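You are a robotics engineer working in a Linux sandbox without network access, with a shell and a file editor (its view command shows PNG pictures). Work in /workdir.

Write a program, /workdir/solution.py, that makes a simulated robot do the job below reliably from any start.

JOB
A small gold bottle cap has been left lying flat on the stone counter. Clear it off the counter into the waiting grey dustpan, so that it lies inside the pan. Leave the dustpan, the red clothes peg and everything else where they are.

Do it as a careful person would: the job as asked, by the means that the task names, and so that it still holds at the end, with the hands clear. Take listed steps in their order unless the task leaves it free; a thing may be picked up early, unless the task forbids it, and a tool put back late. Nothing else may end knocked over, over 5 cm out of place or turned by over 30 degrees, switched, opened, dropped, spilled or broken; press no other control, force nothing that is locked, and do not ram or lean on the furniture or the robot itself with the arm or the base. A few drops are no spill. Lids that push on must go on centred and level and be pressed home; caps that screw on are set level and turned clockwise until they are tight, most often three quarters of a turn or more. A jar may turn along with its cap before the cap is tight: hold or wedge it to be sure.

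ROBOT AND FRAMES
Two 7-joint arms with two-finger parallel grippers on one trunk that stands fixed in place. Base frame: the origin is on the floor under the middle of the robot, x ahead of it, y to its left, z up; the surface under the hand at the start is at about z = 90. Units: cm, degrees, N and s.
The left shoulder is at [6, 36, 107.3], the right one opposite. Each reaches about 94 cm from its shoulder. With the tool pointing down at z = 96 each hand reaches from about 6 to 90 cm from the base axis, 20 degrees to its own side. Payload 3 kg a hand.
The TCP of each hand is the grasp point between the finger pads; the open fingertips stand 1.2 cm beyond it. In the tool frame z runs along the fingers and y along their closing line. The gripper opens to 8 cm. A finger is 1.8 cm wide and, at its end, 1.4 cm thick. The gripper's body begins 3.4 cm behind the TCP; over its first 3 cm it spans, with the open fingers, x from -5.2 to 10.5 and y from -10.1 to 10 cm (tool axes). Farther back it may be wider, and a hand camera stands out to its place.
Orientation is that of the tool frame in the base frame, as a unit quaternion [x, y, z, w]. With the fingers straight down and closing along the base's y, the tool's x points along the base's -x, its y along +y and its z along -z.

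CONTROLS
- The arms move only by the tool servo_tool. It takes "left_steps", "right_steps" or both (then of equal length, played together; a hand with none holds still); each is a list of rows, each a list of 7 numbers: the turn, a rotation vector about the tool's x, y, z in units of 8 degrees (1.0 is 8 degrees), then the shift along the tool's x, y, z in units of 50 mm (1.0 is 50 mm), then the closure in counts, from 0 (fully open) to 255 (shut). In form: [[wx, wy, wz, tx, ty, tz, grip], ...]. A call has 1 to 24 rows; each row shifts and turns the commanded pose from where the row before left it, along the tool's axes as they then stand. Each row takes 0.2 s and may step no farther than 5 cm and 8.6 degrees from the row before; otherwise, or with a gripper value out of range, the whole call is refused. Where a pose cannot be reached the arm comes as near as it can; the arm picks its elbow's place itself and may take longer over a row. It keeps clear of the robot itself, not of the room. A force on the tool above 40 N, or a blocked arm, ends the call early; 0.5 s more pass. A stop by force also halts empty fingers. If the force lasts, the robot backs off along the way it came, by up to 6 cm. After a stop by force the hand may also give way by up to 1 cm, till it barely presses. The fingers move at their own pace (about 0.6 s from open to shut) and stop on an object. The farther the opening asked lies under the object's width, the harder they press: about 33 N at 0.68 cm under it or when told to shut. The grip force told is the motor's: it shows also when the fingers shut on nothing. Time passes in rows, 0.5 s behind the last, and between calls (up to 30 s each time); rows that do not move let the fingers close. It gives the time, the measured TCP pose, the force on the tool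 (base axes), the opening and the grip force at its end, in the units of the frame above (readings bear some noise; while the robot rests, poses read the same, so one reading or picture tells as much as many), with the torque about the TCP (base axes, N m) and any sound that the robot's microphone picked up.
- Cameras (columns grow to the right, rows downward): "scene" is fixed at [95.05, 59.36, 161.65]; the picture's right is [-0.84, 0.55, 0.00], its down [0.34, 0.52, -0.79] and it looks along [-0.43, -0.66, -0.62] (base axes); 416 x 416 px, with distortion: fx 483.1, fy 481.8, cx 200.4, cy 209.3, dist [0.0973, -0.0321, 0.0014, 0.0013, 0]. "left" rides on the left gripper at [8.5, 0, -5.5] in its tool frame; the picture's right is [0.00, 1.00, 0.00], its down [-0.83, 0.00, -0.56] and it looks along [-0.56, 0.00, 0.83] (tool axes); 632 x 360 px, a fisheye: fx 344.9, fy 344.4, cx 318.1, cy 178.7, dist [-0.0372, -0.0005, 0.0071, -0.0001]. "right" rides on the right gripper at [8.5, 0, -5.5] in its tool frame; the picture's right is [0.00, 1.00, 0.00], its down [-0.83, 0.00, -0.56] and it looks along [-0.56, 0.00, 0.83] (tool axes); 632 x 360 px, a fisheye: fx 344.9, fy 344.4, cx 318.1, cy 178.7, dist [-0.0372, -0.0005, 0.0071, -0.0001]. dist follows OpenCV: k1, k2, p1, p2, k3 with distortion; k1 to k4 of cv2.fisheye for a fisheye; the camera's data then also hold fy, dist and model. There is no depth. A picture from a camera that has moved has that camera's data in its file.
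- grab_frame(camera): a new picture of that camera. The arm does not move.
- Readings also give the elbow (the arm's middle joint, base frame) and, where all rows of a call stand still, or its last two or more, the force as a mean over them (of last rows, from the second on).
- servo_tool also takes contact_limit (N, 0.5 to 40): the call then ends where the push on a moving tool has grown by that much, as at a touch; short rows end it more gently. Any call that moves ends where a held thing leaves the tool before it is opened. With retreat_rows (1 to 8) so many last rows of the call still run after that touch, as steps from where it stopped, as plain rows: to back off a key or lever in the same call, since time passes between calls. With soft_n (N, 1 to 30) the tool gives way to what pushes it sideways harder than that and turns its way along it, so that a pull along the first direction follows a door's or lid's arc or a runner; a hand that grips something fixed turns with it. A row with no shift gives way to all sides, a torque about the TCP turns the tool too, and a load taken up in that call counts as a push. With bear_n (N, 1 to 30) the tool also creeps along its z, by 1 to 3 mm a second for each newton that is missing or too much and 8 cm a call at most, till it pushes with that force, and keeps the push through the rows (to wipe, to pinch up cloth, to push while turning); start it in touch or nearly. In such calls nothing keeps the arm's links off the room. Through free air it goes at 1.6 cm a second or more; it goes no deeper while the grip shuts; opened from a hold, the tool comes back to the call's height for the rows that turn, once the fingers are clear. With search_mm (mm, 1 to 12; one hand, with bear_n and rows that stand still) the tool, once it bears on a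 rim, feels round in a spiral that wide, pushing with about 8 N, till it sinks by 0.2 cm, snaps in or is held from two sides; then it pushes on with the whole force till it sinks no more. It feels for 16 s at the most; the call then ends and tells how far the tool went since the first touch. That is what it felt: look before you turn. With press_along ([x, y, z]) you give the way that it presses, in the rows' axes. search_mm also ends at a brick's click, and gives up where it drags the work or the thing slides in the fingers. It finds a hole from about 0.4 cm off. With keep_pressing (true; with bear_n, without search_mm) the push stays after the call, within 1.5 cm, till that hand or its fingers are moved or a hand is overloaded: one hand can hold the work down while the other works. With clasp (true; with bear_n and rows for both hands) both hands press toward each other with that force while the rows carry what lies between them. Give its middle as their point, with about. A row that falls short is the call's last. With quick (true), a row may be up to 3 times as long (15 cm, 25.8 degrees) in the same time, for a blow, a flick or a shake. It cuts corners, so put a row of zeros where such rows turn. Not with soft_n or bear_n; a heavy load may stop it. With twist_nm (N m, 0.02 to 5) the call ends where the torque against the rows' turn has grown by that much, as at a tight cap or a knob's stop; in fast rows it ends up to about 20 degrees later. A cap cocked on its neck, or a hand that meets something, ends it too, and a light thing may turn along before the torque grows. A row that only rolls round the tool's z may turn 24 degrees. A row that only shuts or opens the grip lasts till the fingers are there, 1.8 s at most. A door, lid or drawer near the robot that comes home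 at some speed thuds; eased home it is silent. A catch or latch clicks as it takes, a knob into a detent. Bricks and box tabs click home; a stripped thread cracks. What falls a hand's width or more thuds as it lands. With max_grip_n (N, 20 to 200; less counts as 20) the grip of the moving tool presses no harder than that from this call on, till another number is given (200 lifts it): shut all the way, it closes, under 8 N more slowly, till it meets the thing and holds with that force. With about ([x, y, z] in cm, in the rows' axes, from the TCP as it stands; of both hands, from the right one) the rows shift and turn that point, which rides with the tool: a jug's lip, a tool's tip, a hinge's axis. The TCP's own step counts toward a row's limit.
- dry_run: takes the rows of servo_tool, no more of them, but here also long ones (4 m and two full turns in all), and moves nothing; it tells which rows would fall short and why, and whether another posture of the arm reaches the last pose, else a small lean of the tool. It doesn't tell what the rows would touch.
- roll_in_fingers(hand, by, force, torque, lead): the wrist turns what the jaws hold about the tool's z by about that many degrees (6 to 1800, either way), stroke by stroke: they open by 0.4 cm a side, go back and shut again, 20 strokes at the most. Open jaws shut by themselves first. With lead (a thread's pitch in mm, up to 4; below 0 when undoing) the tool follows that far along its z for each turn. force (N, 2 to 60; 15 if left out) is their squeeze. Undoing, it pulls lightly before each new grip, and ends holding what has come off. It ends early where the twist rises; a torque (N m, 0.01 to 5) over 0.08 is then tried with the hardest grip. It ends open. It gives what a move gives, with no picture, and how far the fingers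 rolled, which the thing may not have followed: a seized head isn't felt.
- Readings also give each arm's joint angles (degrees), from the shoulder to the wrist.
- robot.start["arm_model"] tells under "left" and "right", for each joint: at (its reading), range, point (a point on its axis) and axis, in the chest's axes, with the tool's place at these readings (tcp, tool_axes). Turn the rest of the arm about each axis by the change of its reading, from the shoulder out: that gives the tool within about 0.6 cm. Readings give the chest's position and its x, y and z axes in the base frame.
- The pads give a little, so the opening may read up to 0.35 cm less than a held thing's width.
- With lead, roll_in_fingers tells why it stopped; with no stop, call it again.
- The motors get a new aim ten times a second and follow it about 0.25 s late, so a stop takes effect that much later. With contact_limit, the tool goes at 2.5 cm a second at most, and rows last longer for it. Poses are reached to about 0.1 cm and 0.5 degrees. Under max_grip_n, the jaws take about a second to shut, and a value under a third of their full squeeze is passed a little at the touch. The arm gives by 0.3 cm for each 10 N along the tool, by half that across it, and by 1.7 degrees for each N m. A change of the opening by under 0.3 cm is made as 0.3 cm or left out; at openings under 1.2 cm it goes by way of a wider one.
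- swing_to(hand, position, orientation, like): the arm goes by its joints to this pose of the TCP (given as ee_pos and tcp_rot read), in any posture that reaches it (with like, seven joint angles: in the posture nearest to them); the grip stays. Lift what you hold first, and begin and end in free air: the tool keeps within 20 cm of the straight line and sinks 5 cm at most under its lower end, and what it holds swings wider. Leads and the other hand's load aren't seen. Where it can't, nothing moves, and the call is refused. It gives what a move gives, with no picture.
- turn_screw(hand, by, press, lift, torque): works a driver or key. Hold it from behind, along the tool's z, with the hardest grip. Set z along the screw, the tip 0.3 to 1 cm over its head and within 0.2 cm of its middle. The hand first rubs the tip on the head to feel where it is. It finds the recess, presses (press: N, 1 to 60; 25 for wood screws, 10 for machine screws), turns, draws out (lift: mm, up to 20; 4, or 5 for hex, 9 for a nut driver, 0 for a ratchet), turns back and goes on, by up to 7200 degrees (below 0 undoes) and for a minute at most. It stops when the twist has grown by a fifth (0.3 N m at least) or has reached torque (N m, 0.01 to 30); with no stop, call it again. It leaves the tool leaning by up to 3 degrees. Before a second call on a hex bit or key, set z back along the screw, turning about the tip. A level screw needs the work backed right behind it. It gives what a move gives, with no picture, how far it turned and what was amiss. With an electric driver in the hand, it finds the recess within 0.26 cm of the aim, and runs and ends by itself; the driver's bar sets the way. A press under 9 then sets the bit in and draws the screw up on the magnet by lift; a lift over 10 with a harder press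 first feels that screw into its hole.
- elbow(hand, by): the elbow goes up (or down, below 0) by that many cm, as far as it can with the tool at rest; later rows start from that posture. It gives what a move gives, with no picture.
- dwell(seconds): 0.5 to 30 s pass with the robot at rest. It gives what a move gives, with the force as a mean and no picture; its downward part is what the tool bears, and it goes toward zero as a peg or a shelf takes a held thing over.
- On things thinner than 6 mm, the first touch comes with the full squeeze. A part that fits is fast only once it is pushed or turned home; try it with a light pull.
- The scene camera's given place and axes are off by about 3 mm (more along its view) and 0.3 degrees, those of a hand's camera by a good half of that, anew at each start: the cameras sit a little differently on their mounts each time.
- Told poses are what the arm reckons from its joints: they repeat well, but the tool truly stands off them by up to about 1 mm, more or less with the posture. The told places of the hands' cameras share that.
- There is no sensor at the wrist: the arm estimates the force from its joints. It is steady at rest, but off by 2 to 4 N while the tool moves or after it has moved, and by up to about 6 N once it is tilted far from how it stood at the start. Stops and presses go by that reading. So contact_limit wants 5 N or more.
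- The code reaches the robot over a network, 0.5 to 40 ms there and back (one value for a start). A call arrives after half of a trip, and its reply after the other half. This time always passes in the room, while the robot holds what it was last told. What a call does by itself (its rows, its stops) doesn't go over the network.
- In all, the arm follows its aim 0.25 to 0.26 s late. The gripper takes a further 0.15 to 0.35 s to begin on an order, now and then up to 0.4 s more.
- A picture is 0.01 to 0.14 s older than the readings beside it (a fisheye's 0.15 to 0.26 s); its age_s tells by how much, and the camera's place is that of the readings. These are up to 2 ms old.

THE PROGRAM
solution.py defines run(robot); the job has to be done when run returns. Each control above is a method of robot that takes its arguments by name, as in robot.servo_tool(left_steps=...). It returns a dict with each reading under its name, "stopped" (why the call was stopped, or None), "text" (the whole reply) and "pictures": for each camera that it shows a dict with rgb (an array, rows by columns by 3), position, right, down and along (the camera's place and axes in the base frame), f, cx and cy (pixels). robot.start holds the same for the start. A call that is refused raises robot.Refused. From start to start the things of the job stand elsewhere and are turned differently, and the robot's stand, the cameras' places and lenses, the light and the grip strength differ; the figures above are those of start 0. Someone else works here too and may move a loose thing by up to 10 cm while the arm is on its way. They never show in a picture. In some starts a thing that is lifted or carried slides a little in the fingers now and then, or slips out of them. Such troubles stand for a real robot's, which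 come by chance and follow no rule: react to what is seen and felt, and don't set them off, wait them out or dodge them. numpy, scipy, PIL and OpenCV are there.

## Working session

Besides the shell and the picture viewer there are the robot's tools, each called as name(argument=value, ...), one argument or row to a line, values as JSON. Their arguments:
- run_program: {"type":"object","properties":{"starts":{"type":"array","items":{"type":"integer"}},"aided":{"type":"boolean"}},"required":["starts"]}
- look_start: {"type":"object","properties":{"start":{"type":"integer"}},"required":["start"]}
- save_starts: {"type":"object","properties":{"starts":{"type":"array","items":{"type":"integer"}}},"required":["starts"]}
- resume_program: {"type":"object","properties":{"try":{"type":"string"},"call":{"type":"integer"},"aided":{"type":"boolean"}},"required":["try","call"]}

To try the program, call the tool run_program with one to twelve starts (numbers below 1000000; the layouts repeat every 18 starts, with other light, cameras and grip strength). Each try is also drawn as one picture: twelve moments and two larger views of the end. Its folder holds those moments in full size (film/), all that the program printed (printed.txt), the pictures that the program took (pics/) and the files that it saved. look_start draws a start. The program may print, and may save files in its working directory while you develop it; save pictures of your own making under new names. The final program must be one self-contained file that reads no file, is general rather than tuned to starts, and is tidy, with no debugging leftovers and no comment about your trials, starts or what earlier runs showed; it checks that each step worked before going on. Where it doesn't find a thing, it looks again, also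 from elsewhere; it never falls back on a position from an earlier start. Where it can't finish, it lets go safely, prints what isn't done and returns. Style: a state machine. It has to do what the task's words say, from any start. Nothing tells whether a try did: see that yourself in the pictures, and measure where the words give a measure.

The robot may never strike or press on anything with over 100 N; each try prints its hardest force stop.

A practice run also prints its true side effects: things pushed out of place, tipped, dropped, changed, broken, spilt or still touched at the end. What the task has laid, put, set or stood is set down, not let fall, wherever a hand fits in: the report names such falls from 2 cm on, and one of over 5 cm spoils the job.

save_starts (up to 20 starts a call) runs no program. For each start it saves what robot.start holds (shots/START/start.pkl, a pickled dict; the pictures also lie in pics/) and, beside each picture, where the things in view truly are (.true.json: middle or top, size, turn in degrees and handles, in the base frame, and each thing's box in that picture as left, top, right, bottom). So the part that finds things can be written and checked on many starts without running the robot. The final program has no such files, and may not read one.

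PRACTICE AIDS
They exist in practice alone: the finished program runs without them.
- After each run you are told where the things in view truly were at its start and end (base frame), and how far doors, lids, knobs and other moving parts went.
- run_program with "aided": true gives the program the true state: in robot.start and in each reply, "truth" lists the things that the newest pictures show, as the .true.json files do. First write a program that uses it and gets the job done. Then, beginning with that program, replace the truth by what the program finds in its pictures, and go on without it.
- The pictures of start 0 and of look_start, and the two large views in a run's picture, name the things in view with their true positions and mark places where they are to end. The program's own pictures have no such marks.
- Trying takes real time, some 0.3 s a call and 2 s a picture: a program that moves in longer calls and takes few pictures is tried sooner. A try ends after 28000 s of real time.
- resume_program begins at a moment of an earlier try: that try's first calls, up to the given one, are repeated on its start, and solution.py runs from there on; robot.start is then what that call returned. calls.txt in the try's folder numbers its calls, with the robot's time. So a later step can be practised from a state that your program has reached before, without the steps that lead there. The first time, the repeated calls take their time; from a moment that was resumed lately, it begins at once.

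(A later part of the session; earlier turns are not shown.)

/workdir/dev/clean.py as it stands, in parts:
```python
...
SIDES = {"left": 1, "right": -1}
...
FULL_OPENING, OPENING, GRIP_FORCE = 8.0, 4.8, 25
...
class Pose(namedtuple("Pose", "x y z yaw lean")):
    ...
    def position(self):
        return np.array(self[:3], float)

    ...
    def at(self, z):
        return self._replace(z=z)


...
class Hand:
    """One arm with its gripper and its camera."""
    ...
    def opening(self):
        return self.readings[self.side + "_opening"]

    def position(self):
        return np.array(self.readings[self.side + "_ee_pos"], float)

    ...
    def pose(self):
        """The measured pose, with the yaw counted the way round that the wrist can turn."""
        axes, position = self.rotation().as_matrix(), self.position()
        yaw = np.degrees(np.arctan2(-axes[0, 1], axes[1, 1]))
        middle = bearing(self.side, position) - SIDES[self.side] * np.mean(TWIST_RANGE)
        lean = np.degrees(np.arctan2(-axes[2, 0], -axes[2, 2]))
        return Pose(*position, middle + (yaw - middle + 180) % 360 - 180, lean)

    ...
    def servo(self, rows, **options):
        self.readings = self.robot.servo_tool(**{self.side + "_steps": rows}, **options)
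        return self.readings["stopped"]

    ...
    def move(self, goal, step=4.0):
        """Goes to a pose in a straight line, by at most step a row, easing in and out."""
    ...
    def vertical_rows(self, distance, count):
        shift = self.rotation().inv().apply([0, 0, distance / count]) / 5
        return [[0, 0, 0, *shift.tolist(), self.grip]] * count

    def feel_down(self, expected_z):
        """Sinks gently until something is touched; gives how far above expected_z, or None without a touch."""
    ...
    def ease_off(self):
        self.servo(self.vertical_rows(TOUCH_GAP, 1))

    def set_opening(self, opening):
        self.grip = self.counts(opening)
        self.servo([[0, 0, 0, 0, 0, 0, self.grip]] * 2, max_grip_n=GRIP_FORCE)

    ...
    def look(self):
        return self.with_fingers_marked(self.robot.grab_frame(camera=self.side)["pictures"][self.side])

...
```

```bash
cd /workdir && head -30 runs/006_start0/calls.txt | cut -c1-400; echo; head -14 runs/006_start6/printed.txt; echo; cat runs/006_start3/printed.txt runs/006_start4/printed.txt runs/006_start5/printed.txt runs/006_start2/printed.txt; ls runs/002_start1; cat runs/002_start1/solution.py
```

```text
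1 2.3 s servo_tool
2 4.0 s servo_tool
3 7.3 s servo_tool
4 7.3 s dry_run
5 7.3 s dry_run
6 9.9 s servo_tool
7 9.9 s grab_frame
8 10.2 s grab_frame
9 10.4 s dry_run
10 14.5 s servo_tool
11 16.0 s servo_tool
12 16.0 s grab_frame
13 20.8 s servo_tool
14 20.8 s grab_frame
15 21.6 s servo_tool
16 23.1 s servo_tool
17 23.9 s servo_tool
18 25.4 s dwell
19 27.0 s servo_tool
20 29.3 s servo_tool
21 29.3 s grab_frame
22 29.3 s grab_frame
23 30.1 s dry_run
24 30.1 s dry_run
25 34.2 s servo_tool
26 34.2 s grab_frame
27 34.5 s grab_frame
28 34.7 s dry_run
29 38.8 s servo_tool
30 40.3 s servo_tool

[4.2] begin -> choose_hand right at=[ 53.51 -33.89 112.96   0.    -0.11] o=7.99 cap=[ 43.24 -12.98] pan=[ 68.97 -10.47 138.  ]
[4.2] choose_hand -> aim right at=[ 53.51 -33.89 112.96   0.    -0.11] o=7.99 cap=[ 43.24 -12.98] pan=[ 68.97 -10.47 138.  ]
[10.4] aim -> grasp right at=[ 43.2  -12.95 104.06  31.8    0.14] o=7.99 cap=[ 43.47 -13.17] pan=[ 68.84 -10.7  138.  ]
[14.5] grasp -> aim right at=[ 43.45 -13.11  94.21 -14.7    0.01] o=4.81 cap=[ 43.47 -13.17] pan=[ 68.84 -10.7  138.  ]
[18.2] aim -> search right at=[ 43.47 -13.18 104.01  31.43   0.08] o=4.81 cap=[ 43.47 -13.17] pan=[ 68.84 -10.7  138.  ]
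[19.8] search -> choose_hand right at=[ 43.45 -13.18 112.94  31.32   0.08] o=4.81 cap=[ 35.14 -12.81] pan=[ 68.63 -11.23 136.15]
[19.8] choose_hand -> aim right at=[ 43.45 -13.18 112.94  31.32   0.08] o=4.81 cap=[ 35.14 -12.81] pan=[ 68.63 -11.23 136.15]
[22.5] aim -> grasp right at=[ 35.15 -12.81 104.06  38.64  -0.11] o=4.81 cap=[ 35.49 -12.94] pan=[ 68.88 -10.53 137.83]
    touch early -0.03
    stop: stopped in row 3 (right hand): the held thing left the tool; the commanded pose is now the measured one [ 35.45 -12.95  93.28] 1.16
grasp was cut short: stopped in row 3 (right hand): the held thing left the tool; the commanded pose is now the measured one
[37.2] recover -> search right at=[ 35.45 -12.96  93.28  22.26   0.34] o=4.86 cap=[ 35.49 -12.94] pan=[ 68.88 -10.53 137.83]
[39.5] search -> choose_hand right at=[ 35.47 -12.94 113.08  22.26   0.34] o=4.86 cap=[ 35.54 -13.11] pan=[ 68.34 -11.25 136.23]
[39.5] choose_hand -> aim right at=[ 35.47 -12.94 113.08  22.26   0.34] o=4.86 cap=[ 35.54 -13.11] pan=[ 68.34 -11.25 136.23]

[4.4] begin -> choose_hand right at=[ 51.52 -17.4  113.03  -0.11   0.  ] o=7.99 cap=[39.56 -4.79] pan=[69.07  8.42 10.03]
[2.9] choose_hand -> aim left at=[ 29.87  15.34 113.05  -0.     0.11] o=7.99 cap=[39.56 -4.79] pan=[69.07  8.42 10.03]
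[10.0] aim -> grasp left at=[ 39.6   -4.83 103.9  -50.67  -0.26] o=7.99 cap=[38.79 -5.33] pan=[69.07  8.4  10.12]
[16.3] grasp -> aim left at=[  38.77   -5.29   94.12 -170.71   -0.  ] o=4.79 cap=[38.79 -5.33] pan=[69.07  8.4  10.12]
[21.8] aim -> choose_hand left at=[ 38.77  -5.3  103.96 -51.59   0.26] o=4.79 cap=[ 36.86 -13.21] pan=[69.07  8.41 10.05]
[21.8] choose_hand -> aim left at=[ 38.77  -5.3  103.96 -51.59   0.26] o=4.79 cap=[ 36.86 -13.21] pan=[69.07  8.41 10.05]
[24.2] aim -> grasp left at=[ 36.9  -13.26 103.95 -57.9   -0.37] o=4.79 cap=[ 36.76 -13.35] pan=[69.08  8.39 10.15]
    touch early 0.09
[39.7] grasp -> carry left at=[  36.71  -13.33   99.59 -171.17   -0.25] o=3.1 cap=[ 36.76 -13.35] pan=[69.08  8.39 10.15]
[44.1] carry -> carry left at=[  77.15    9.9    99.38 -170.6    -0.  ] o=3.1 cap=[ 36.76 -13.35] pan=[68.32  7.53 11.22]
[45.6] carry -> place left at=[  75.48    8.91   99.64 -168.29    0.26] o=3.1 cap=[ 36.76 -13.35] pan=[68.16  7.36 11.4 ]
    touch early 0.04
[55.3] place -> check left at=[  72.48    8.4    99.62 -168.29   -0.01] o=4.79 cap=[ 36.76 -13.35] pan=[68.16  7.36 11.4 ]
[60.2] check -> None left at=[ 64.97  11.3  112.99 -22.84  -0.14] o=4.79 cap=[72.73  8.37] pan=[68.59  7.39 11.58]
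Done: the cap lies in the dustpan.
[4.3] begin -> choose_hand right at=[ 59.1  -26.46 112.98   0.    -0.  ] o=8.0 cap=[39.24 14.8 ] pan=[  65.57  -15.96 -178.43]
[4.3] choose_hand -> aim right at=[ 59.1  -26.46 112.98   0.    -0.  ] o=8.0 cap=[39.24 14.8 ] pan=[  65.57  -15.96 -178.43]
[10.8] aim -> grasp right at=[ 39.19  14.72 103.96  56.82   0.1 ] o=8.0 cap=[39.44 15.09] pan=[  65.57  -15.92 -178.25]
    touch early 0.02
[24.2] grasp -> carry right at=[39.43 15.07 99.61  1.83 -0.12] o=3.1 cap=[39.44 15.09] pan=[  65.57  -15.92 -178.25]
[28.0] carry -> carry right at=[ 57.2  -16.22  99.36   0.69  -0.23] o=3.1 cap=[39.44 15.09] pan=[  65.69  -15.19 -177.65]
[29.6] carry -> place right at=[ 57.48 -15.52  99.63   1.49   0.35] o=3.1 cap=[39.44 15.09] pan=[  65.74  -14.85 -176.7 ]
    touch early -0.01
[39.4] place -> check right at=[ 60.37 -15.4   99.65   1.49  -0.46] o=4.79 cap=[39.44 15.09] pan=[  65.74  -14.85 -176.7 ]
[41.1] check -> None right at=[ 53.94 -17.88 112.98  20.87   0.34] o=4.79 cap=[ 60.7  -15.29] pan=[  65.56  -15.41 -178.03]
Done: the cap lies in the dustpan.
[3.5] begin -> choose_hand right at=[ 57.39 -37.43 113.04   0.    -0.  ] o=8.0 cap=[33.21 -6.44] pan=[ 74.3   -6.43 104.35]
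[3.5] choose_hand -> aim right at=[ 57.39 -37.43 113.04   0.    -0.  ] o=8.0 cap=[33.21 -6.44] pan=[ 74.3   -6.43 104.35]
[10.2] aim -> grasp right at=[ 33.13  -6.48 103.96  47.54  -0.14] o=8.0 cap=[33.32 -6.3 ] pan=[ 74.23  -6.43 104.35]
    touch early 0.05
[25.0] grasp -> carry right at=[ 33.29  -6.29  99.46 -52.36  -0.05] o=2.98 cap=[33.32 -6.3 ] pan=[ 74.23  -6.43 104.35]
[28.9] carry -> place right at=[ 72.19   1.59  99.6  -72.91  -0.23] o=2.98 cap=[33.32 -6.3 ] pan=[ 73.93  -6.21 103.52]
    touch early 0.22
[38.5] place -> check right at=[ 72.83  -1.38  99.58 -72.91  -0.23] o=4.79 cap=[33.32 -6.3 ] pan=[ 73.93  -6.21 103.52]
[42.2] check -> None right at=[ 65.85  -5.66 113.05  26.82   0.2 ] o=4.79 cap=[73.2  -1.31] pan=[ 74.29  -6.28 104.62]
Done: the cap lies in the dustpan.
[3.9] begin -> choose_hand right at=[ 50.4  -13.06 112.97  -0.11  -0.11] o=8.0 cap=[48.48 10.73] pan=[82.99 -8.26 93.92]
[1.9] choose_hand -> aim left at=[ 49.48  30.7  112.99   0.23  -0.11] o=8.0 cap=[48.48 10.73] pan=[82.99 -8.26 93.92]
[9.5] aim -> grasp left at=[ 48.48  10.69 103.92 -30.6   -0.09] o=8.0 cap=[48.63 10.98] pan=[82.88 -8.26 93.75]
    touch early 0.03
[27.7] grasp -> carry left at=[  48.58   10.97   99.61 -197.38    0.23] o=3.07 cap=[48.63 10.98] pan=[82.88 -8.26 93.75]
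[30.9] carry -> find_pan_again left at=[  76.1     3.62   99.75 -170.36   -0.36] o=3.07 cap=[48.63 10.98] pan=[82.88 -8.26 93.75]
[36.2] find_pan_again -> carry left at=[ 69.83   2.66 112.91 -27.41  -0.08] o=2.98 cap=[48.63 10.98] pan=[82.85 -7.96 93.92]
    stop: stopped in row 4 (left hand): the held thing left the tool; the commanded pose is now the measured one [ 70.73   2.82 111.12] 0.0
carry was cut short: stopped in row 4 (left hand): the held thing left the tool; the commanded pose is now the measured one
[41.3] recover -> search left at=[ 70.73   2.83 111.11 -46.92   0.26] o=4.79 cap=[48.63 10.98] pan=[82.85 -7.96 93.92]
[42.5] search -> choose_hand left at=[ 70.71   2.79 112.92 -46.92   0.26] o=4.79 cap=[68.93  8.1 ] pan=[82.88 -7.96 93.75]
[42.5] choose_hand -> None left at=[ 70.71   2.79 112.92 -46.92   0.26] o=4.79 cap=[68.93  8.1 ] pan=[82.88 -7.96 93.75]
Not done: the cap was not seen to lie in the dustpan, because neither hand can both take the cap and reach into the dustpan.
calls.txt
film
film.png
pics
printed.txt
solution.py
import numpy as np, pickle
from scipy.spatial.transform import Rotation as Rot
def run(robot):
    S={'r':robot.start}
    T={t['name']:t for t in robot.start['truth']} if isinstance(robot.start['truth'],list) else None
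    print(robot.start['truth'])
    if T is None: T={t['name']:t for t in robot.start['truth']['things']}
    def pose(h): return np.array(S['r'][h+'_ee_pos']),Rot.from_quat(S['r'][h+'_tcp_rot'])
    def down(y): return Rot.from_euler('z',y,degrees=True)*Rot.from_quat([0,1,0,0])
    def rows(h,p,R,g,step=4.):
        p0,R0=pose(h);p=np.array(p,float)
        w=(R0.inv()*R).as_rotvec()
        n=int(max(1,np.ceil(np.linalg.norm(p-p0)/step),np.ceil(np.degrees(np.linalg.norm(w))/8)))
        out=[]
        for i in range(n):
            Ri=R0*Rot.from_rotvec(w*i/n)
            out.append([*(np.degrees(w)/n/8),*(Ri.inv().apply((p-p0)/n)/5),g])
        return [[float(v) for v in r] for r in out]
    def go(h,p,R,g,step=4.,**k):
        r=robot.servo_tool(**{h+'_steps':rows(h,p,R,g,step)},**k);S['r']=r
        print('>>',p,k,'|',r['time'],r['stopped'],r[h+'_ee_pos'],r[h+'_tcp_rot'],r[h+'_ft_force'],r[h+'_opening'],r[h+'_grasp_force'],r[h+'_joint angles'],list(r['pictures']))
        return r
    cap=np.array(T['crown cap']['centre'])
    r=go('left',[30,45,118],down(0),0)
    print(r['text']);print(r.keys())
    p,_=pose('right')
    go('right',[p[0],p[1],112],down(0),0)
    for tgt in ([75,0,93],[85,0,93],[90,0,93]):
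        r=robot.dry_run(right_steps=rows('right',tgt,down(0),0));print({k:v for k,v in r.items() if k!='pictures'})
    go('right',[cap[0],cap[1],102],down(0),90)
    r=robot.grab_frame(camera='right');print(r.keys(),r['text']);robot.grab_frame(camera='scene')
    go('right',[cap[0],cap[1],93],down(0),90)
    robot.grab_frame(camera='right')
    go('right',[cap[0],cap[1],90.7],down(0),90,step=.15,contact_limit=6)
    r=robot.dwell(seconds=.5);print(r['text']);S['r']=r
    p,_=pose('right')
    go('right',p+[0,0,.15],down(0),90)
    robot.grab_frame(camera='right')
    r=robot.servo_tool(right_steps=[[0,0,0,0,0,0,255]]*2,max_grip_n=25);S['r']=r;print(r['text'])
    robot.grab_frame(camera='right')
    go('right',[cap[0],cap[1],101],down(0),255,step=2)
    robot.grab_frame(camera='right')
    pan=T['dustpan'];a=np.radians(pan['yaw']);g=np.array(pan['centre'][:2])+5*np.array([np.cos(a),np.sin(a)])
    go('right',[*g,101],down(90),255)
    go('right',[*g,101],down(pan['yaw']%360-180 if pan['yaw']%360>120 else pan['yaw']+180),255)
    robot.grab_frame(camera='right');robot.grab_frame(camera='scene')
    _,R=pose('right')
    go('right',[*g,93.2],R,255,step=2)
    go('right',[*g,90.9],R,255,step=.15,contact_limit=6)
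    robot.grab_frame(camera='right');robot.grab_frame(camera='scene')
    r=robot.servo_tool(right_steps=[[0,0,0,0,0,0,100]]*2);S['r']=r;print(r['text'])
    go('right',[*g,105],R,100,step=2)
    robot.grab_frame(camera='right');robot.grab_frame(camera='scene')
```

View /workdir/runs/006_start0/film.png

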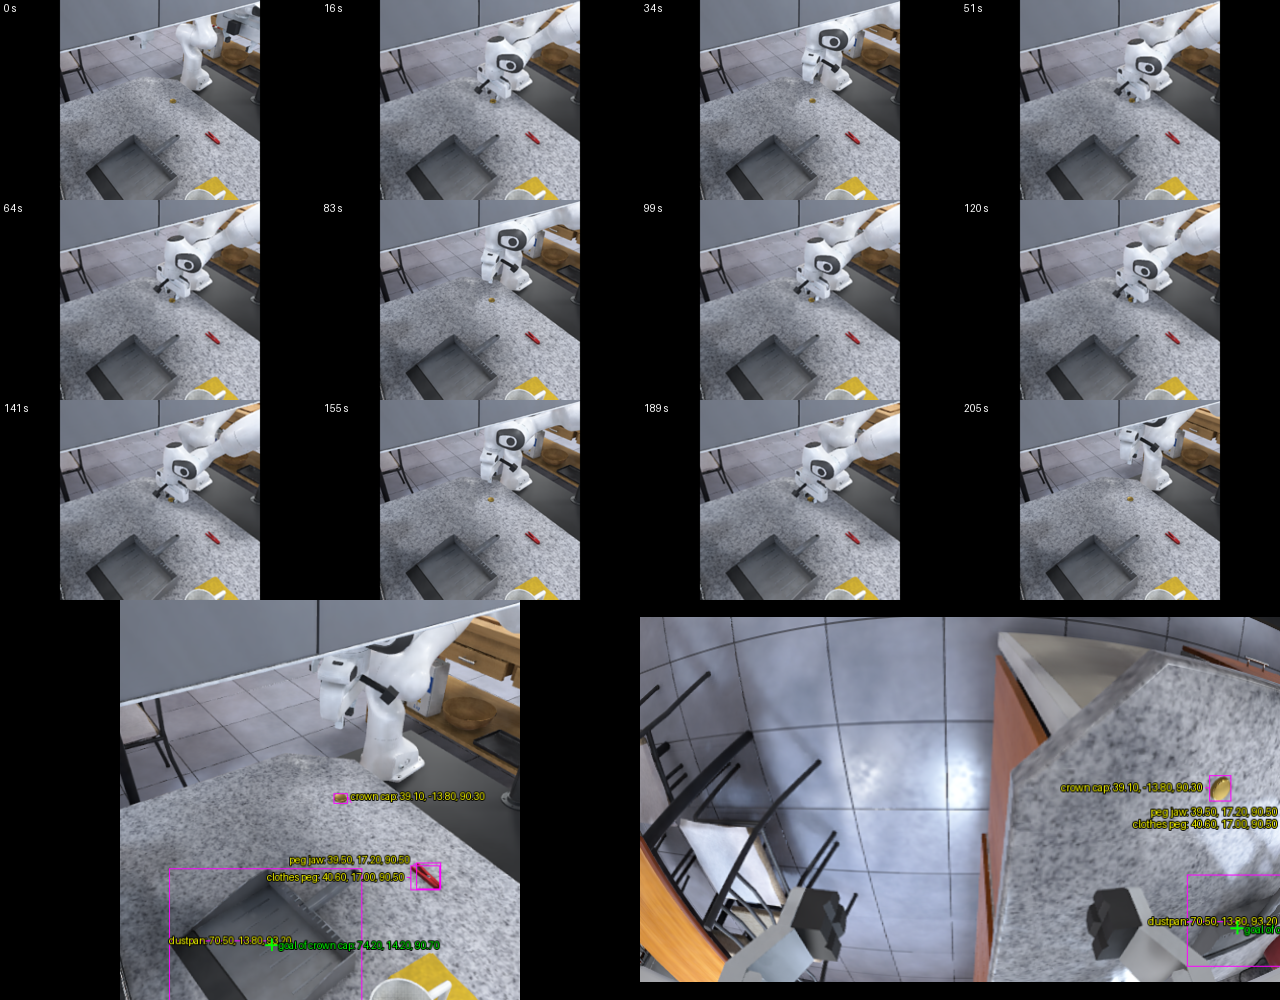

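View /workdir/runs/006_start0/pics/016_left.png

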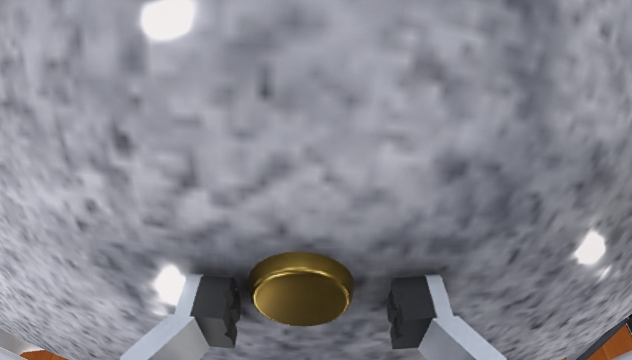

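```bash
cd /workdir && cat > dev/probe_grip.txt <<'EOF'


def run(robot):
    np.set_printoptions(precision=2, suppress=True)
    side = "left" if robot.start["left_ee_pos"][2] < robot.start["right_ee_pos"][2] else "right"
    h = Hand(robot, side)
    def show(tag):
        r = h.readings
        cap = [t for t in r.get("truth") or [] if t["name"] == "crown cap"]
        print(f"  {tag:8s} t={r['time']:.1f} pos={h.position()} o={h.opening()} g={r[side+'_grasp_force']} F={r[side+'_ft_force']} stop={(r['stopped'] or '')[:60]}", cap[0]["centre"] if cap else "")
    show("start")
    base = h.pose()
    print(robot.start.get("truth"))
    for gap, force in VARIANTS:
        print("variant", gap, force)
        if gap:
            h.servo(h.vertical_rows(gap, 1)); show("eased")
        h.grip = 255
        h.servo([[0, 0, 0, 0, 0, 0, 255]] * 2, max_grip_n=force); show("shut")
        h.readings = robot.dwell(seconds=1.0); show("dwell")
        h.look()
        stop = h.servo(h.vertical_rows(1.0, 4)); show("lift1")
        h.look()
        if not stop:
            stop = h.servo(h.vertical_rows(3.0, 3)); show("lift4")
        if not stop:
            h.move(base.at(base.z + 1.0)); h.feel_down(base.z); show("down")
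            h.ease_off()
        h.set_opening(OPENING)
        h.move(base.at(base.z + 1.0))
        h.feel_down(base.z); show("touch")

VARIANTS = [(0.1, 25), (0, 25), (0.05, 25), (0.2, 25), (0.1, 20), (0.1, 40), (0.1, 200), (0, 200)]
EOF
cat dev/clean.py dev/probe_grip.txt > solution.py
```

```text
(no output)
```

resume_program(
  try="006_start0",
  call=13,
  aided=true,
)

```text
start 0: the program ran to its end; ended at 112 s after 84 calls; force stops 1, the hardest at 40 N; side effects: none; picture: runs/007_start0/film.png
truly, at the start (base frame, cm): crown cap middle [39.0, -11.7, 90.3], turned 90.0 degrees; dustpan middle [70.5, 13.8, 93.2], turned 7.0 degrees; peg jaw middle [39.5, 17.2, 90.5], turned to -0.0 degrees (shut 0.0, open 18.0); clothes peg middle [40.6, 17.0, 90.5], turned -90.0 degrees
truly, at the end (base frame, cm): crown cap middle [39.2, -12.1, 90.3], turned 86.0 degrees; dustpan middle [70.5, 13.8, 93.2], turned 7.0 degrees; peg jaw middle [39.5, 17.2, 90.5], turned to -0.0 degrees (shut 0.0, open 18.0); clothes peg middle [40.6, 17.0, 90.5], turned -90.0 degrees
truly, parts that move: peg jaw turns from 0 (shut) to 18 (open) degrees: -0 at the start, -0 to -0 on the way, -0 at the end
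1 F=[0.5, -0.5, -0.7] stop=stopped in row 4 (left hand): the held thing left the tool;  [39.1, -12.1, 90.3]
  touch    t=77.6 pos=[ 38.93 -12.13  91.24] o=4.83 g=0.1 F=[-0.3, -0.8, 2.8] stop=stopped in row 7 (left hand): the force on the tool changed  [39.1, -12.1, 90.3]
variant 0.1 40
  eased    t=78.3 pos=[ 38.95 -12.14  91.36] o=4.83 g=0.0 F=[-0.9, -0.7, 1.4] stop= [39.1, -12.1, 90.3]
  shut     t=79.6 pos=[ 38.94 -12.17  91.85] o=2.13 g=0.2 F=[-1.3, -0.2, 1.3] stop=stopped in row 2 (left hand): the force on the tool passed i [39.2, -12.1, 90.3]
  dwell    t=81.1 pos=[ 38.93 -12.17  91.84] o=0.0 g=23.0 F=[-1.3, -0.4, 0.7] stop= [39.2, -12.1, 90.3]
  lift1    t=82.4 pos=[ 38.94 -12.15  92.79] o=0.0 g=23.4 F=[1.3, -1.0, -0.7] stop= [39.2, -12.1, 90.3]
  lift4    t=83.5 pos=[ 38.91 -12.19  95.78] o=0.0 g=23.6 F=[1.4, 0.9, -2.1] stop= [39.2, -12.1, 90.3]
  down     t=87.6 pos=[ 38.96 -12.14  91.84] o=0.0 g=22.7 F=[0.7, 0.1, 0.3] stop=stopped in row 4 (left hand): the force on the tool changed  [39.2, -12.2, 90.3]
  touch    t=93.1 pos=[ 38.89 -12.07  91.24] o=4.78 g=0.1 F=[0.0, 0.5, 0.0] stop=stopped in row 9 (left hand): the force on the tool changed  [39.2, -12.2, 90.3]
variant 0.1 200
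  eased    t=93.8 pos=[ 38.89 -12.1   91.34] o=4.78 g=0.1 F=[0.3, 0.3, -0.5] stop= [39.2, -12.2, 90.3]
  shut     t=95.3 pos=[ 38.91 -12.13  91.6 ] o=2.92 g=32.2 F=[2.1, -0.8, 2.5] stop= [39.2, -12.1, 90.3]
  dwell    t=96.8 pos=[ 38.91 -12.13  91.6 ] o=2.89 g=33.8 F=[1.9, -0.6, 2.5] stop= [39.2, -12.1, 90.3]
  lift1    t=97.9 pos=[ 38.79 -12.04  91.82] o=0.0 g=23.8 F=[0.0, -0.8, 0.2] stop=stopped in row 3 (left hand): the held thing left the tool;  [39.2, -12.1, 90.3]
  touch    t=102.4 pos=[ 38.87 -12.11  91.24] o=4.78 g=0.1 F=[-0.4, 0.8, 2.9] stop=stopped in row 8 (left hand): the force on the tool changed  [39.2, -12.1, 90.3]
variant 0 200
  shut     t=103.7 pos=[ 38.88 -12.12  91.27] o=3.08 g=33.0 F=[-1.1, 0.3, 3.4] stop= [39.2, -12.1, 90.3]
  dwell    t=105.2 pos=[ 38.87 -12.11  91.27] o=3.08 g=33.6 F=[-1.0, 0.7, 3.5] stop= [39.2, -12.1, 90.3]
  lift1    t=106.5 pos=[ 38.87 -12.11  92.27] o=3.19 g=0.1 F=[-0.4, 0.5, -0.9] stop= [39.2, -12.1, 91.3]
  lift4    t=107.1 pos=[ 38.87 -12.11  92.8 ] o=0.0 g=23.0 F=[1.7, 0.5, -1.4] stop=stopped in row 1 (left hand): the held thing left the tool;  [39.2, -12.1, 90.3]
  touch    t=111.7 pos=[ 38.88 -12.17  91.23] o=4.81 g=0.1 F=[1.3, 1.3, 2.2] stop=stopped in row 7 (left hand): the force on the tool changed  [39.2, -12.1, 90.3]
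```

```bash
cd /workdir && cut -c1-900 runs/007_start0/printed.txt | head -60; ls runs/007_start0/pics | grep png
```

```text
  start    t=20.8 pos=[ 38.88 -12.11  91.24] o=4.81 g=0.0 F=[0.5, -1.5, 0.9] stop=stopped in row 21 (left hand): the force on the tool changed [39.0, -11.7, 90.3]
[{'name': 'crown cap', 'centre': [39.0, -11.7, 90.3], 'size': [3.3, 3.3, 0.6], 'yaw': 90.0, 'tilt': 0, 'foot_top_z': [90.0, 90.6]}, {'name': 'dustpan', 'centre': [70.5, 13.8, 93.2], 'size': [34.3, 24.5, 6.4], 'yaw': 7.0, 'tilt': 0, 'foot_top_z': [90.0, 96.4], 'handles': [[58.7, 12.3, 94.9]]}, {'name': 'peg jaw', 'centre': [39.5, 17.2, 90.5], 'moves': 'turns', 'axis': [0.05, 0.0, 1.0], 'pivot': [40.0, 17.6, 90.5], 'now': -0.0, 'shut_open': [0.0, 18.0]}, {'name': 'clothes peg', 'centre': [40.6, 17.0, 90.5], 'size': [7.2, 0.9, 1.0], 'yaw': -90.0, 'tilt': 3, 'foot_top_z': [90.0, 91.0]}]
variant 0.1 25
  eased    t=21.5 pos=[ 38.92 -12.1   91.35] o=4.81 g=0.0 F=[0.1, -1.5, 0.0] stop= [39.0, -11.7, 90.3]
  shut     t=23.0 pos=[ 38.93 -12.12  91.48] o=3.0 g=20.1 F=[0.3, -0.5, 2.4] stop= [39.0, -12.1, 90.3]
  dwell    t=24.5 pos=[ 38.93 -12.12  91.48] o=3.0 g=20.0 F=[0.6, -1.2, 2.2] stop= [39.0, -12.1, 90.3]
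  lift1    t=25.7 pos=[ 38.94 -12.08  92.02] o=1.0 g=0.0 F=[-0.1, -0.6, -0.4] stop=stopped in row 3 (left hand): the held thing left the tool;  [39.0, -12.1, 90.3]
  touch    t=30.3 pos=[ 38.86 -12.16  91.23] o=4.78 g=0.4 F=[-0.6, 0.6, 2.3] stop=stopped in row 8 (left hand): the force on the tool changed  [39.0, -12.1, 90.3]
variant 0 25
  shut     t=31.8 pos=[ 38.87 -12.16  91.24] o=3.13 g=22.6 F=[-0.4, 0.9, 2.3] stop= [39.0, -12.1, 90.3]
  dwell    t=33.3 pos=[ 38.87 -12.16  91.24] o=3.13 g=22.5 F=[-0.4, 0.7, 2.1] stop= [39.0, -12.1, 90.3]
  lift1    t=34.6 pos=[ 38.86 -12.1   92.22] o=3.13 g=22.4 F=[-1.2, -1.3, -0.2] stop= [39.0, -12.1, 91.3]
  lift4    t=35.8 pos=[ 38.82 -12.12  95.18] o=3.13 g=22.4 F=[1.0, -0.6, -0.8] stop= [38.9, -12.1, 94.3]
  down     t=39.3 pos=[ 38.89 -12.16  91.24] o=3.13 g=22.4 F=[1.1, 0.7, 1.3] stop=stopped in row 9 (left hand): the force on the tool changed  [39.0, -12.1, 90.3]
  touch    t=44.2 pos=[ 38.88 -12.14  91.22] o=4.83 g=0.1 F=[-0.1, 1.1, 2.0] stop=stopped in row 8 (left hand): the force on the tool changed  [39.1, -12.1, 90.3]
variant 0.05 25
  eased    t=45.0 pos=[ 38.88 -12.14  91.22] o=4.83 g=0.1 F=[0.0, 1.3, 2.0] stop= [39.1, -12.1, 90.3]
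  shut     t=46.9 pos=[ 38.83 -12.1   91.23] o=3.13 g=22.4 F=[-0.5, 0.9, 1.6] stop= [39.1, -12.1, 90.3]
  dwell    t=48.4 pos=[ 38.83 -12.1   91.23] o=3.13 g=23.1 F=[-0.5, 0.8, 1.4] stop= [39.1, -12.1, 90.3]
  lift1    t=49.7 pos=[ 38.89 -12.17  92.33] o=3.13 g=23.3 F=[-1.1, 0.3, 0.5] stop= [39.1, -12.1, 91.4]
  lift4    t=50.8 pos=[ 38.88 -12.07  95.3 ] o=3.13 g=22.9 F=[0.0, 0.8, -1.4] stop= [39.1, -12.0, 94.4]
  down     t=54.1 pos=[ 38.85 -12.23  91.24] o=3.13 g=23.0 F=[1.3, 1.4, 2.5] stop=stopped in row 9 (left hand): the force on the tool changed  [39.1, -12.2, 90.3]
  touch    t=59.1 pos=[ 38.86 -12.17  91.22] o=4.83 g=0.0 F=[-0.8, 0.1, 1.9] stop=stopped in row 7 (left hand): the force on the tool changed  [39.1, -12.1, 90.3]
variant 0.2 25
  eased    t=59.8 pos=[ 38.89 -12.17  91.44] o=4.83 g=0.1 F=[-0.4, -0.6, 0.8] stop= [39.1, -12.1, 90.3]
  shut     t=61.5 pos=[ 38.82 -12.14  91.6 ] o=2.94 g=20.4 F=[0.4, -1.2, 3.9] stop= [39.1, -12.1, 90.3]
  dwell    t=63.0 pos=[ 38.82 -12.14  91.6 ] o=2.94 g=20.8 F=[0.3, -1.2, 3.8] stop= [39.1, -12.1, 90.3]
  lift1    t=63.7 pos=[ 38.87 -12.06  91.88] o=2.32 g=0.1 F=[0.0, -0.6, -0.1] stop=stopped in row 3 (left hand): the held thing left the tool;  [39.1, -12.2, 90.3]
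  touch    t=68.1 pos=[ 38.88 -12.09  91.25] o=4.81 g=0.0 F=[0.0, -1.1, 1.4] stop=stopped in row 7 (left hand): the force on the tool changed  [39.1, -12.2, 90.3]
variant 0.1 20
  eased    t=68.8 pos=[ 38.91 -12.1   91.33] o=4.81 g=0.0 F=[0.8, -0.7, 0.6] stop= [39.1, -12.2, 90.3]
  shut     t=70.5 pos=[ 38.89 -12.09  91.46] o=3.02 g=18.8 F=[-0.1, -0.2, 3.1] stop= [39.1, -12.1, 90.3]
  dwell    t=72.1 pos=[ 38.9  -12.09  91.46] o=3.02 g=18.7 F=[0.3, -0.9, 3.0] stop= [39.1, -12.1, 90.3]
  lift1    t=73.2 pos=[ 38.84 -12.05  92.11] o=1.24 g=0.1 F=[0.5, -0.5, -0.7] stop=stopped in row 4 (left hand): the held thing left the tool;  [39.1, -12.1, 90.3]
  touch    t=77.6 pos=[ 38.93 -12.13  91.24] o=4.83 g=0.1 F=[-0.3, -0.8, 2.8] stop=stopped in row 7 (left hand): the force on the tool changed  [39.1, -12.1, 90.3]
variant 0.1 40
  eased    t=78.3 pos=[ 38.95 -12.14  91.36] o=4.83 g=0.0 F=[-0.9, -0.7, 1.4] stop= [39.1, -12.1, 90.3]
  shut     t=79.6 pos=[ 38.94 -12.17  91.85] o=2.13 g=0.2 F=[-1.3, -0.2, 1.3] stop=stopped in row 2 (left hand): the force on the tool passed i [39.2, -12.1, 90.3]
  dwell    t=81.1 pos=[ 38.93 -12.17  91.84] o=0.0 g=23.0 F=[-1.3, -0.4, 0.7] stop= [39.2, -12.1, 90.3]
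  lift1    t=82.4 pos=[ 38.94 -12.15  92.79] o=0.0 g=23.4 F=[1.3, -1.0, -0.7] stop= [39.2, -12.1, 90.3]
  lift4    t=83.5 pos=[ 38.91 -12.19  95.78] o=0.0 g=23.6 F=[1.4, 0.9, -2.1] stop= [39.2, -12.1, 90.3]
  down     t=87.6 pos=[ 38.96 -12.14  91.84] o=0.0 g=22.7 F=[0.7, 0.1, 0.3] stop=stopped in row 4 (left hand): the force on the tool changed  [39.2, -12.2, 90.3]
  touch    t=93.1 pos=[ 38.89 -12.07  91.24] o=4.78 g=0.1 F=[0.0, 0.5, 0.0] stop=stopped in row 9 (left hand): the force on the tool changed  [39.2, -12.2, 90.3]
variant 0.1 200
  eased    t=93.8 pos=[ 38.89 -12.1   91.34] o=4.78 g=0.1 F=[0.3, 0.3, -0.5] stop= [39.2, -12.2, 90.3]
  shut     t=95.3 pos=[ 38.91 -12.13  91.6 ] o=2.92 g=32.2 F=[2.1, -0.8, 2.5] stop= [39.2, -12.1, 90.3]
  dwell    t=96.8 pos=[ 38.91 -12.13  91.6 ] o=2.89 g=33.8 F=[1.9, -0.6, 2.5] stop= [39.2, -12.1, 90.3]
  lift1    t=97.9 pos=[ 38.79 -12.04  91.82] o=0.0 g=23.8 F=[0.0, -0.8, 0.2] stop=stopped in row 3 (left hand): the held thing left the tool;  [39.2, -12.1, 90.3]
  touch    t=102.4 pos=[ 38.87 -12.11  91.24] o=4.78 g=0.1 F=[-0.4, 0.8, 2.9] stop=stopped in row 8 (left hand): the force on the tool changed  [39.2, -12.1, 90.3]
variant 0 200
  shut     t=103.7 pos=[ 38.88 -12.12  91.27] o=3.08 g=33.0 F=[-1.1, 0.3, 3.4] stop= [39.2, -12.1, 90.3]
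  dwell    t=105.2 pos=[ 38.87 -12.11  91.27] o=3.08 g=33.6 F=[-1.0, 0.7, 3.5] stop= [39.2, -12.1, 90.3]
  lift1    t=106.5 pos=[ 38.87 -12.11  92.27] o=3.19 g=0.1 F=[-0.4, 0.5, -0.9] stop= [39.2, -12.1, 91.3]
  lift4    t=107.1 pos=[ 38.87 -12.11  92.8 ] o=0.0 g=23.0 F=[1.7, 0.5, -1.4] stop=stopped in row 1 (left hand): the held thing left the tool;  [39.2, -12.1, 90.3]
  touch    t=111.7 pos=[ 38.88 -12.17  91.23] o=4.81 g=0.1 F=[1.3, 1.3, 2.2] stop=stopped in row 7 (left hand): the force on the tool changed  [39.2, -12.1, 90.3]
021_left.png
023_left.png
031_left.png
033_left.png
046_left.png
048_left.png
062_left.png
064_left.png
072_left.png
075_left.png
083_left.png
085_left.png
100_left.png
102_left.png
109_left.png
112_left.png
```

```bash
cd /workdir && cat > dev/probe_grip.txt <<'EOF'


def run(robot):
    np.set_printoptions(precision=2, suppress=True)
    side = "left" if robot.start["left_ee_pos"][2] < robot.start["right_ee_pos"][2] else "right"
    h = Hand(robot, side)
    def show(tag):
        r = h.readings
        cap = [t for t in r.get("truth") or [] if t["name"] == "crown cap"]
        print(f"  {tag:6s} t={r['time']:.1f} pos={h.position()} o={h.opening()} g={r[side+'_grasp_force']} Fz={r[side+'_ft_force'][2]} {(r['stopped'] or '')[30:60]}", (cap[0]["centre"], cap[0]["tilt"]) if cap else "")
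    show("start")
    base = h.pose()
    for bear, force in VARIANTS:
        print("variant", bear, force)
        h.grip = 255
        h.servo([[0, 0, 0, 0, 0, 0, 255]] * 2, max_grip_n=force, **({"bear_n": bear} if bear else {})); show("shut")
        try:
            h.move(base.at(base.z + 2), step=1.0); show("lift")
            h.move(base._replace(z=base.z + 3, yaw=base.yaw + 60 * SIDES[side], x=base.x + 8), step=3.0)
            h.move(base.at(base.z + 1.5), step=3.0); show("back")
            h.feel_down(base.z); show("down")
        except Stopped as s:
            show("SLIP")
        h.set_opening(OPENING)
        cap = [t for t in h.readings.get("truth") or [] if t["name"] == "crown cap"][0]["centre"]
        base = base._replace(x=cap[0], y=cap[1])
        h.move(base.at(base.z + 1.0))
        h.feel_down(base.z); show("touch")

VARIANTS = [(0, 20), (0, 25), (5, 20), (5, 25), (8, 20), (8, 25), (5, 33), (0, 33)]
EOF
cat dev/clean.py dev/probe_grip.txt > solution.py; head -30 runs/006_start6/calls.txt | tr '\n' ';'
```

```text
1 2.5 s servo_tool;2 4.2 s servo_tool;3 8.0 s servo_tool;4 8.1 s dry_run;5 8.1 s dry_run;6 10.4 s servo_tool;7 10.4 s grab_frame;8 10.7 s dry_run;9 13.0 s servo_tool;10 14.5 s servo_tool;11 14.5 s grab_frame;12 15.9 s servo_tool;13 18.2 s servo_tool;14 18.2 s grab_frame;15 19.8 s servo_tool;16 19.8 s grab_frame;17 19.8 s grab_frame;18 20.8 s dry_run;19 20.8 s dry_run;20 22.5 s servo_tool;21 22.5 s grab_frame;22 22.8 s grab_frame;23 23.1 s dry_run;24 24.6 s servo_tool;25 26.1 s servo_tool;26 26.1 s grab_frame;27 30.8 s servo_tool;28 30.9 s grab_frame;29 31.6 s servo_tool;30 33.3 s servo_tool;
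```

resume_program(
  try="006_start0",
  call=13,
  aided=true,
)

```text
start 0: the program ran to its end; ended at 134 s after 59 calls; force stops 0; side effects: none; picture: runs/008_start0/film.png
truly, at the start (base frame, cm): crown cap middle [39.0, -11.7, 90.3], turned 90.0 degrees; dustpan middle [70.5, 13.8, 93.2], turned 7.0 degrees; peg jaw middle [39.5, 17.2, 90.5], turned to -0.0 degrees (shut 0.0, open 18.0); clothes peg middle [40.6, 17.0, 90.5], turned -90.0 degrees
truly, at the end (base frame, cm): crown cap middle [49.1, -12.5, 90.3], turned 160.0 degrees; dustpan middle [70.5, 13.8, 93.2], turned 7.0 degrees; clothes peg middle [40.6, 17.0, 90.5], turned -90.0 degrees; peg jaw middle [39.5, 17.2, 90.5], turned to -0.0 degrees (shut 0.0, open 18.0)
truly, parts that move: peg jaw turns from 0 (shut) to 18 (open) degrees: -0 at the start, -0 to -0 on the way, -0 at the end
62.0 pos=[ 48.77 -12.65  91.24] o=3.13 g=22.9 Fz=3.9  ([48.9, -12.6, 90.3], 0)
  lift   t=63.5 pos=[ 48.8  -12.59  93.03] o=3.13 g=22.5 Fz=-1.4  ([48.9, -12.6, 92.1], 0)
  back   t=68.5 pos=[ 48.82 -12.6   92.82] o=3.13 g=22.2 Fz=0.0  ([48.9, -12.6, 91.9], 1)
  down   t=71.2 pos=[ 48.78 -12.64  91.26] o=3.13 g=22.8 Fz=2.7  the force on the tool changed ([48.9, -12.6, 90.3], 1)
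  touch  t=75.6 pos=[ 48.92 -12.58  91.23] o=4.83 g=0.1 Fz=2.0 the force on the tool changed  ([48.9, -12.6, 90.3], 0)
variant 8 20
  shut   t=77.7 pos=[ 48.95 -12.65  91.24] o=3.13 g=18.1 Fz=9.3  ([48.9, -12.7, 90.3], 1)
  lift   t=79.2 pos=[ 48.91 -12.56  92.88] o=3.13 g=17.6 Fz=-0.3  ([48.9, -12.6, 92.0], 1)
  SLIP   t=80.5 pos=[ 50.91 -12.56  93.21] o=1.51 g=0.0 Fz=0.0 the held thing left the tool;  ([48.9, -12.5, 90.3], 0)
  touch  t=85.7 pos=[ 48.87 -12.55  91.24] o=4.78 g=0.2 Fz=1.1 the force on the tool changed  ([48.9, -12.5, 90.3], 0)
variant 8 25
  shut   t=88.0 pos=[ 48.9  -12.59  91.24] o=3.13 g=22.4 Fz=8.5  ([48.9, -12.6, 90.3], 0)
  lift   t=89.5 pos=[ 48.83 -12.46  92.77] o=3.1 g=21.7 Fz=0.0  ([48.9, -12.4, 91.8], 2)
  back   t=94.7 pos=[ 48.92 -12.47  92.75] o=3.1 g=23.2 Fz=-0.9  ([49.0, -12.4, 91.8], 2)
  down   t=97.4 pos=[ 48.91 -12.51  91.31] o=3.1 g=22.6 Fz=0.9  the force on the tool changed ([49.0, -12.5, 90.3], 2)
  touch  t=101.8 pos=[ 48.95 -12.51  91.25] o=4.81 g=0.1 Fz=1.6 the force on the tool changed  ([49.0, -12.5, 90.3], 0)
variant 5 33
  shut   t=103.7 pos=[ 48.96 -12.52  91.25] o=3.1 g=32.9 Fz=5.4  ([49.0, -12.5, 90.3], 1)
  lift   t=105.0 pos=[ 48.97 -12.45  93.07] o=3.1 g=33.8 Fz=-0.8  ([49.0, -12.4, 92.1], 1)
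  back   t=111.0 pos=[ 49.   -12.53  92.77] o=3.1 g=33.1 Fz=0.4  ([49.0, -12.5, 91.9], 1)
  down   t=114.0 pos=[ 49.   -12.56  91.26] o=3.1 g=33.1 Fz=0.7  the force on the tool changed ([49.0, -12.5, 90.3], 1)
  touch  t=119.4 pos=[ 48.97 -12.53  91.27] o=4.81 g=0.1 Fz=1.6 the force on the tool changed  ([49.0, -12.5, 90.3], 0)
variant 0 33
  shut   t=120.7 pos=[ 48.97 -12.54  91.27] o=3.1 g=33.2 Fz=1.4  ([49.0, -12.5, 90.3], 1)
  lift   t=122.0 pos=[ 48.97 -12.48  93.23] o=3.1 g=32.9 Fz=-1.7  ([49.0, -12.5, 92.3], 1)
  back   t=127.2 pos=[ 48.97 -12.46  92.76] o=3.1 g=33.2 Fz=0.3  ([49.0, -12.4, 91.8], 1)
  down   t=129.9 pos=[ 49.01 -12.48  91.25] o=3.1 g=33.4 Fz=1.5  the force on the tool changed ([49.1, -12.5, 90.3], 1)
  touch  t=134.4 pos=[ 49.09 -12.54  91.25] o=4.81 g=0.2 Fz=2.9 the force on the tool changed  ([49.1, -12.5, 90.3], 0)
```

```bash
cd /workdir && cat runs/008_start0/printed.txt
```

```text
  start  t=20.8 pos=[ 38.88 -12.11  91.24] o=4.81 g=0.0 Fz=0.9  the force on the tool changed ([39.0, -11.7, 90.3], 0)
variant 0 20
  shut   t=22.5 pos=[ 38.89 -12.1   91.24] o=3.13 g=19.2 Fz=0.8  ([39.0, -12.1, 90.3], 0)
  lift   t=24.0 pos=[ 38.91 -12.07  93.2 ] o=3.13 g=19.2 Fz=-2.1  ([39.0, -12.1, 92.3], 0)
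  SLIP   t=25.8 pos=[ 43.56 -12.08  93.88] o=2.02 g=0.4 Fz=-0.5 the held thing left the tool;  ([42.5, -12.5, 90.3], 0)
  touch  t=31.2 pos=[ 42.5  -12.51  91.24] o=4.83 g=0.2 Fz=2.1 the force on the tool changed  ([42.5, -12.5, 90.3], 0)
variant 0 25
  shut   t=32.9 pos=[ 42.51 -12.51  91.26] o=3.13 g=22.6 Fz=3.8  ([42.5, -12.5, 90.3], 1)
  lift   t=34.2 pos=[ 42.44 -12.49  93.17] o=3.13 g=22.9 Fz=-1.3  ([42.4, -12.5, 92.2], 1)
  back   t=39.9 pos=[ 42.51 -12.57  92.76] o=3.13 g=22.8 Fz=-1.1  ([42.5, -12.6, 91.8], 1)
  down   t=42.6 pos=[ 42.51 -12.56  91.29] o=3.13 g=23.6 Fz=1.0  the force on the tool changed ([42.5, -12.5, 90.3], 1)
  touch  t=47.2 pos=[ 42.49 -12.48  91.23] o=4.83 g=0.1 Fz=0.8 the force on the tool changed  ([42.5, -12.5, 90.3], 0)
variant 5 20
  shut   t=49.1 pos=[ 42.49 -12.5   91.23] o=3.13 g=19.1 Fz=4.1  ([42.5, -12.5, 90.3], 0)
  lift   t=50.6 pos=[ 42.49 -12.47  93.1 ] o=3.13 g=19.6 Fz=-0.2  ([42.4, -12.5, 92.2], 1)
  SLIP   t=54.6 pos=[ 46.91 -12.5   93.6 ] o=1.38 g=0.1 Fz=0.3 the held thing left the tool;  ([48.8, -12.6, 90.3], 0)
  touch  t=60.1 pos=[ 48.72 -12.64  91.24] o=4.78 g=0.0 Fz=0.9 the force on the tool changed  ([48.8, -12.6, 90.3], 0)
variant 5 25
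  shut   t=62.0 pos=[ 48.77 -12.65  91.24] o=3.13 g=22.9 Fz=3.9  ([48.9, -12.6, 90.3], 0)
  lift   t=63.5 pos=[ 48.8  -12.59  93.03] o=3.13 g=22.5 Fz=-1.4  ([48.9, -12.6, 92.1], 0)
  back   t=68.5 pos=[ 48.82 -12.6   92.82] o=3.13 g=22.2 Fz=0.0  ([48.9, -12.6, 91.9], 1)
  down   t=71.2 pos=[ 48.78 -12.64  91.26] o=3.13 g=22.8 Fz=2.7  the force on the tool changed ([48.9, -12.6, 90.3], 1)
  touch  t=75.6 pos=[ 48.92 -12.58  91.23] o=4.83 g=0.1 Fz=2.0 the force on the tool changed  ([48.9, -12.6, 90.3], 0)
variant 8 20
  shut   t=77.7 pos=[ 48.95 -12.65  91.24] o=3.13 g=18.1 Fz=9.3  ([48.9, -12.7, 90.3], 1)
  lift   t=79.2 pos=[ 48.91 -12.56  92.88] o=3.13 g=17.6 Fz=-0.3  ([48.9, -12.6, 92.0], 1)
  SLIP   t=80.5 pos=[ 50.91 -12.56  93.21] o=1.51 g=0.0 Fz=0.0 the held thing left the tool;  ([48.9, -12.5, 90.3], 0)
  touch  t=85.7 pos=[ 48.87 -12.55  91.24] o=4.78 g=0.2 Fz=1.1 the force on the tool changed  ([48.9, -12.5, 90.3], 0)
variant 8 25
  shut   t=88.0 pos=[ 48.9  -12.59  91.24] o=3.13 g=22.4 Fz=8.5  ([48.9, -12.6, 90.3], 0)
  lift   t=89.5 pos=[ 48.83 -12.46  92.77] o=3.1 g=21.7 Fz=0.0  ([48.9, -12.4, 91.8], 2)
  back   t=94.7 pos=[ 48.92 -12.47  92.75] o=3.1 g=23.2 Fz=-0.9  ([49.0, -12.4, 91.8], 2)
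  down   t=97.4 pos=[ 48.91 -12.51  91.31] o=3.1 g=22.6 Fz=0.9  the force on the tool changed ([49.0, -12.5, 90.3], 2)
  touch  t=101.8 pos=[ 48.95 -12.51  91.25] o=4.81 g=0.1 Fz=1.6 the force on the tool changed  ([49.0, -12.5, 90.3], 0)
variant 5 33
  shut   t=103.7 pos=[ 48.96 -12.52  91.25] o=3.1 g=32.9 Fz=5.4  ([49.0, -12.5, 90.3], 1)
  lift   t=105.0 pos=[ 48.97 -12.45  93.07] o=3.1 g=33.8 Fz=-0.8  ([49.0, -12.4, 92.1], 1)
  back   t=111.0 pos=[ 49.   -12.53  92.77] o=3.1 g=33.1 Fz=0.4  ([49.0, -12.5, 91.9], 1)
  down   t=114.0 pos=[ 49.   -12.56  91.26] o=3.1 g=33.1 Fz=0.7  the force on the tool changed ([49.0, -12.5, 90.3], 1)
  touch  t=119.4 pos=[ 48.97 -12.53  91.27] o=4.81 g=0.1 Fz=1.6 the force on the tool changed  ([49.0, -12.5, 90.3], 0)
variant 0 33
  shut   t=120.7 pos=[ 48.97 -12.54  91.27] o=3.1 g=33.2 Fz=1.4  ([49.0, -12.5, 90.3], 1)
  lift   t=122.0 pos=[ 48.97 -12.48  93.23] o=3.1 g=32.9 Fz=-1.7  ([49.0, -12.5, 92.3], 1)
  back   t=127.2 pos=[ 48.97 -12.46  92.76] o=3.1 g=33.2 Fz=0.3  ([49.0, -12.4, 91.8], 1)
  down   t=129.9 pos=[ 49.01 -12.48  91.25] o=3.1 g=33.4 Fz=1.5  the force on the tool changed ([49.1, -12.5, 90.3], 1)
  touch  t=134.4 pos=[ 49.09 -12.54  91.25] o=4.81 g=0.2 Fz=2.9 the force on the tool changed  ([49.1, -12.5, 90.3], 0)
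```

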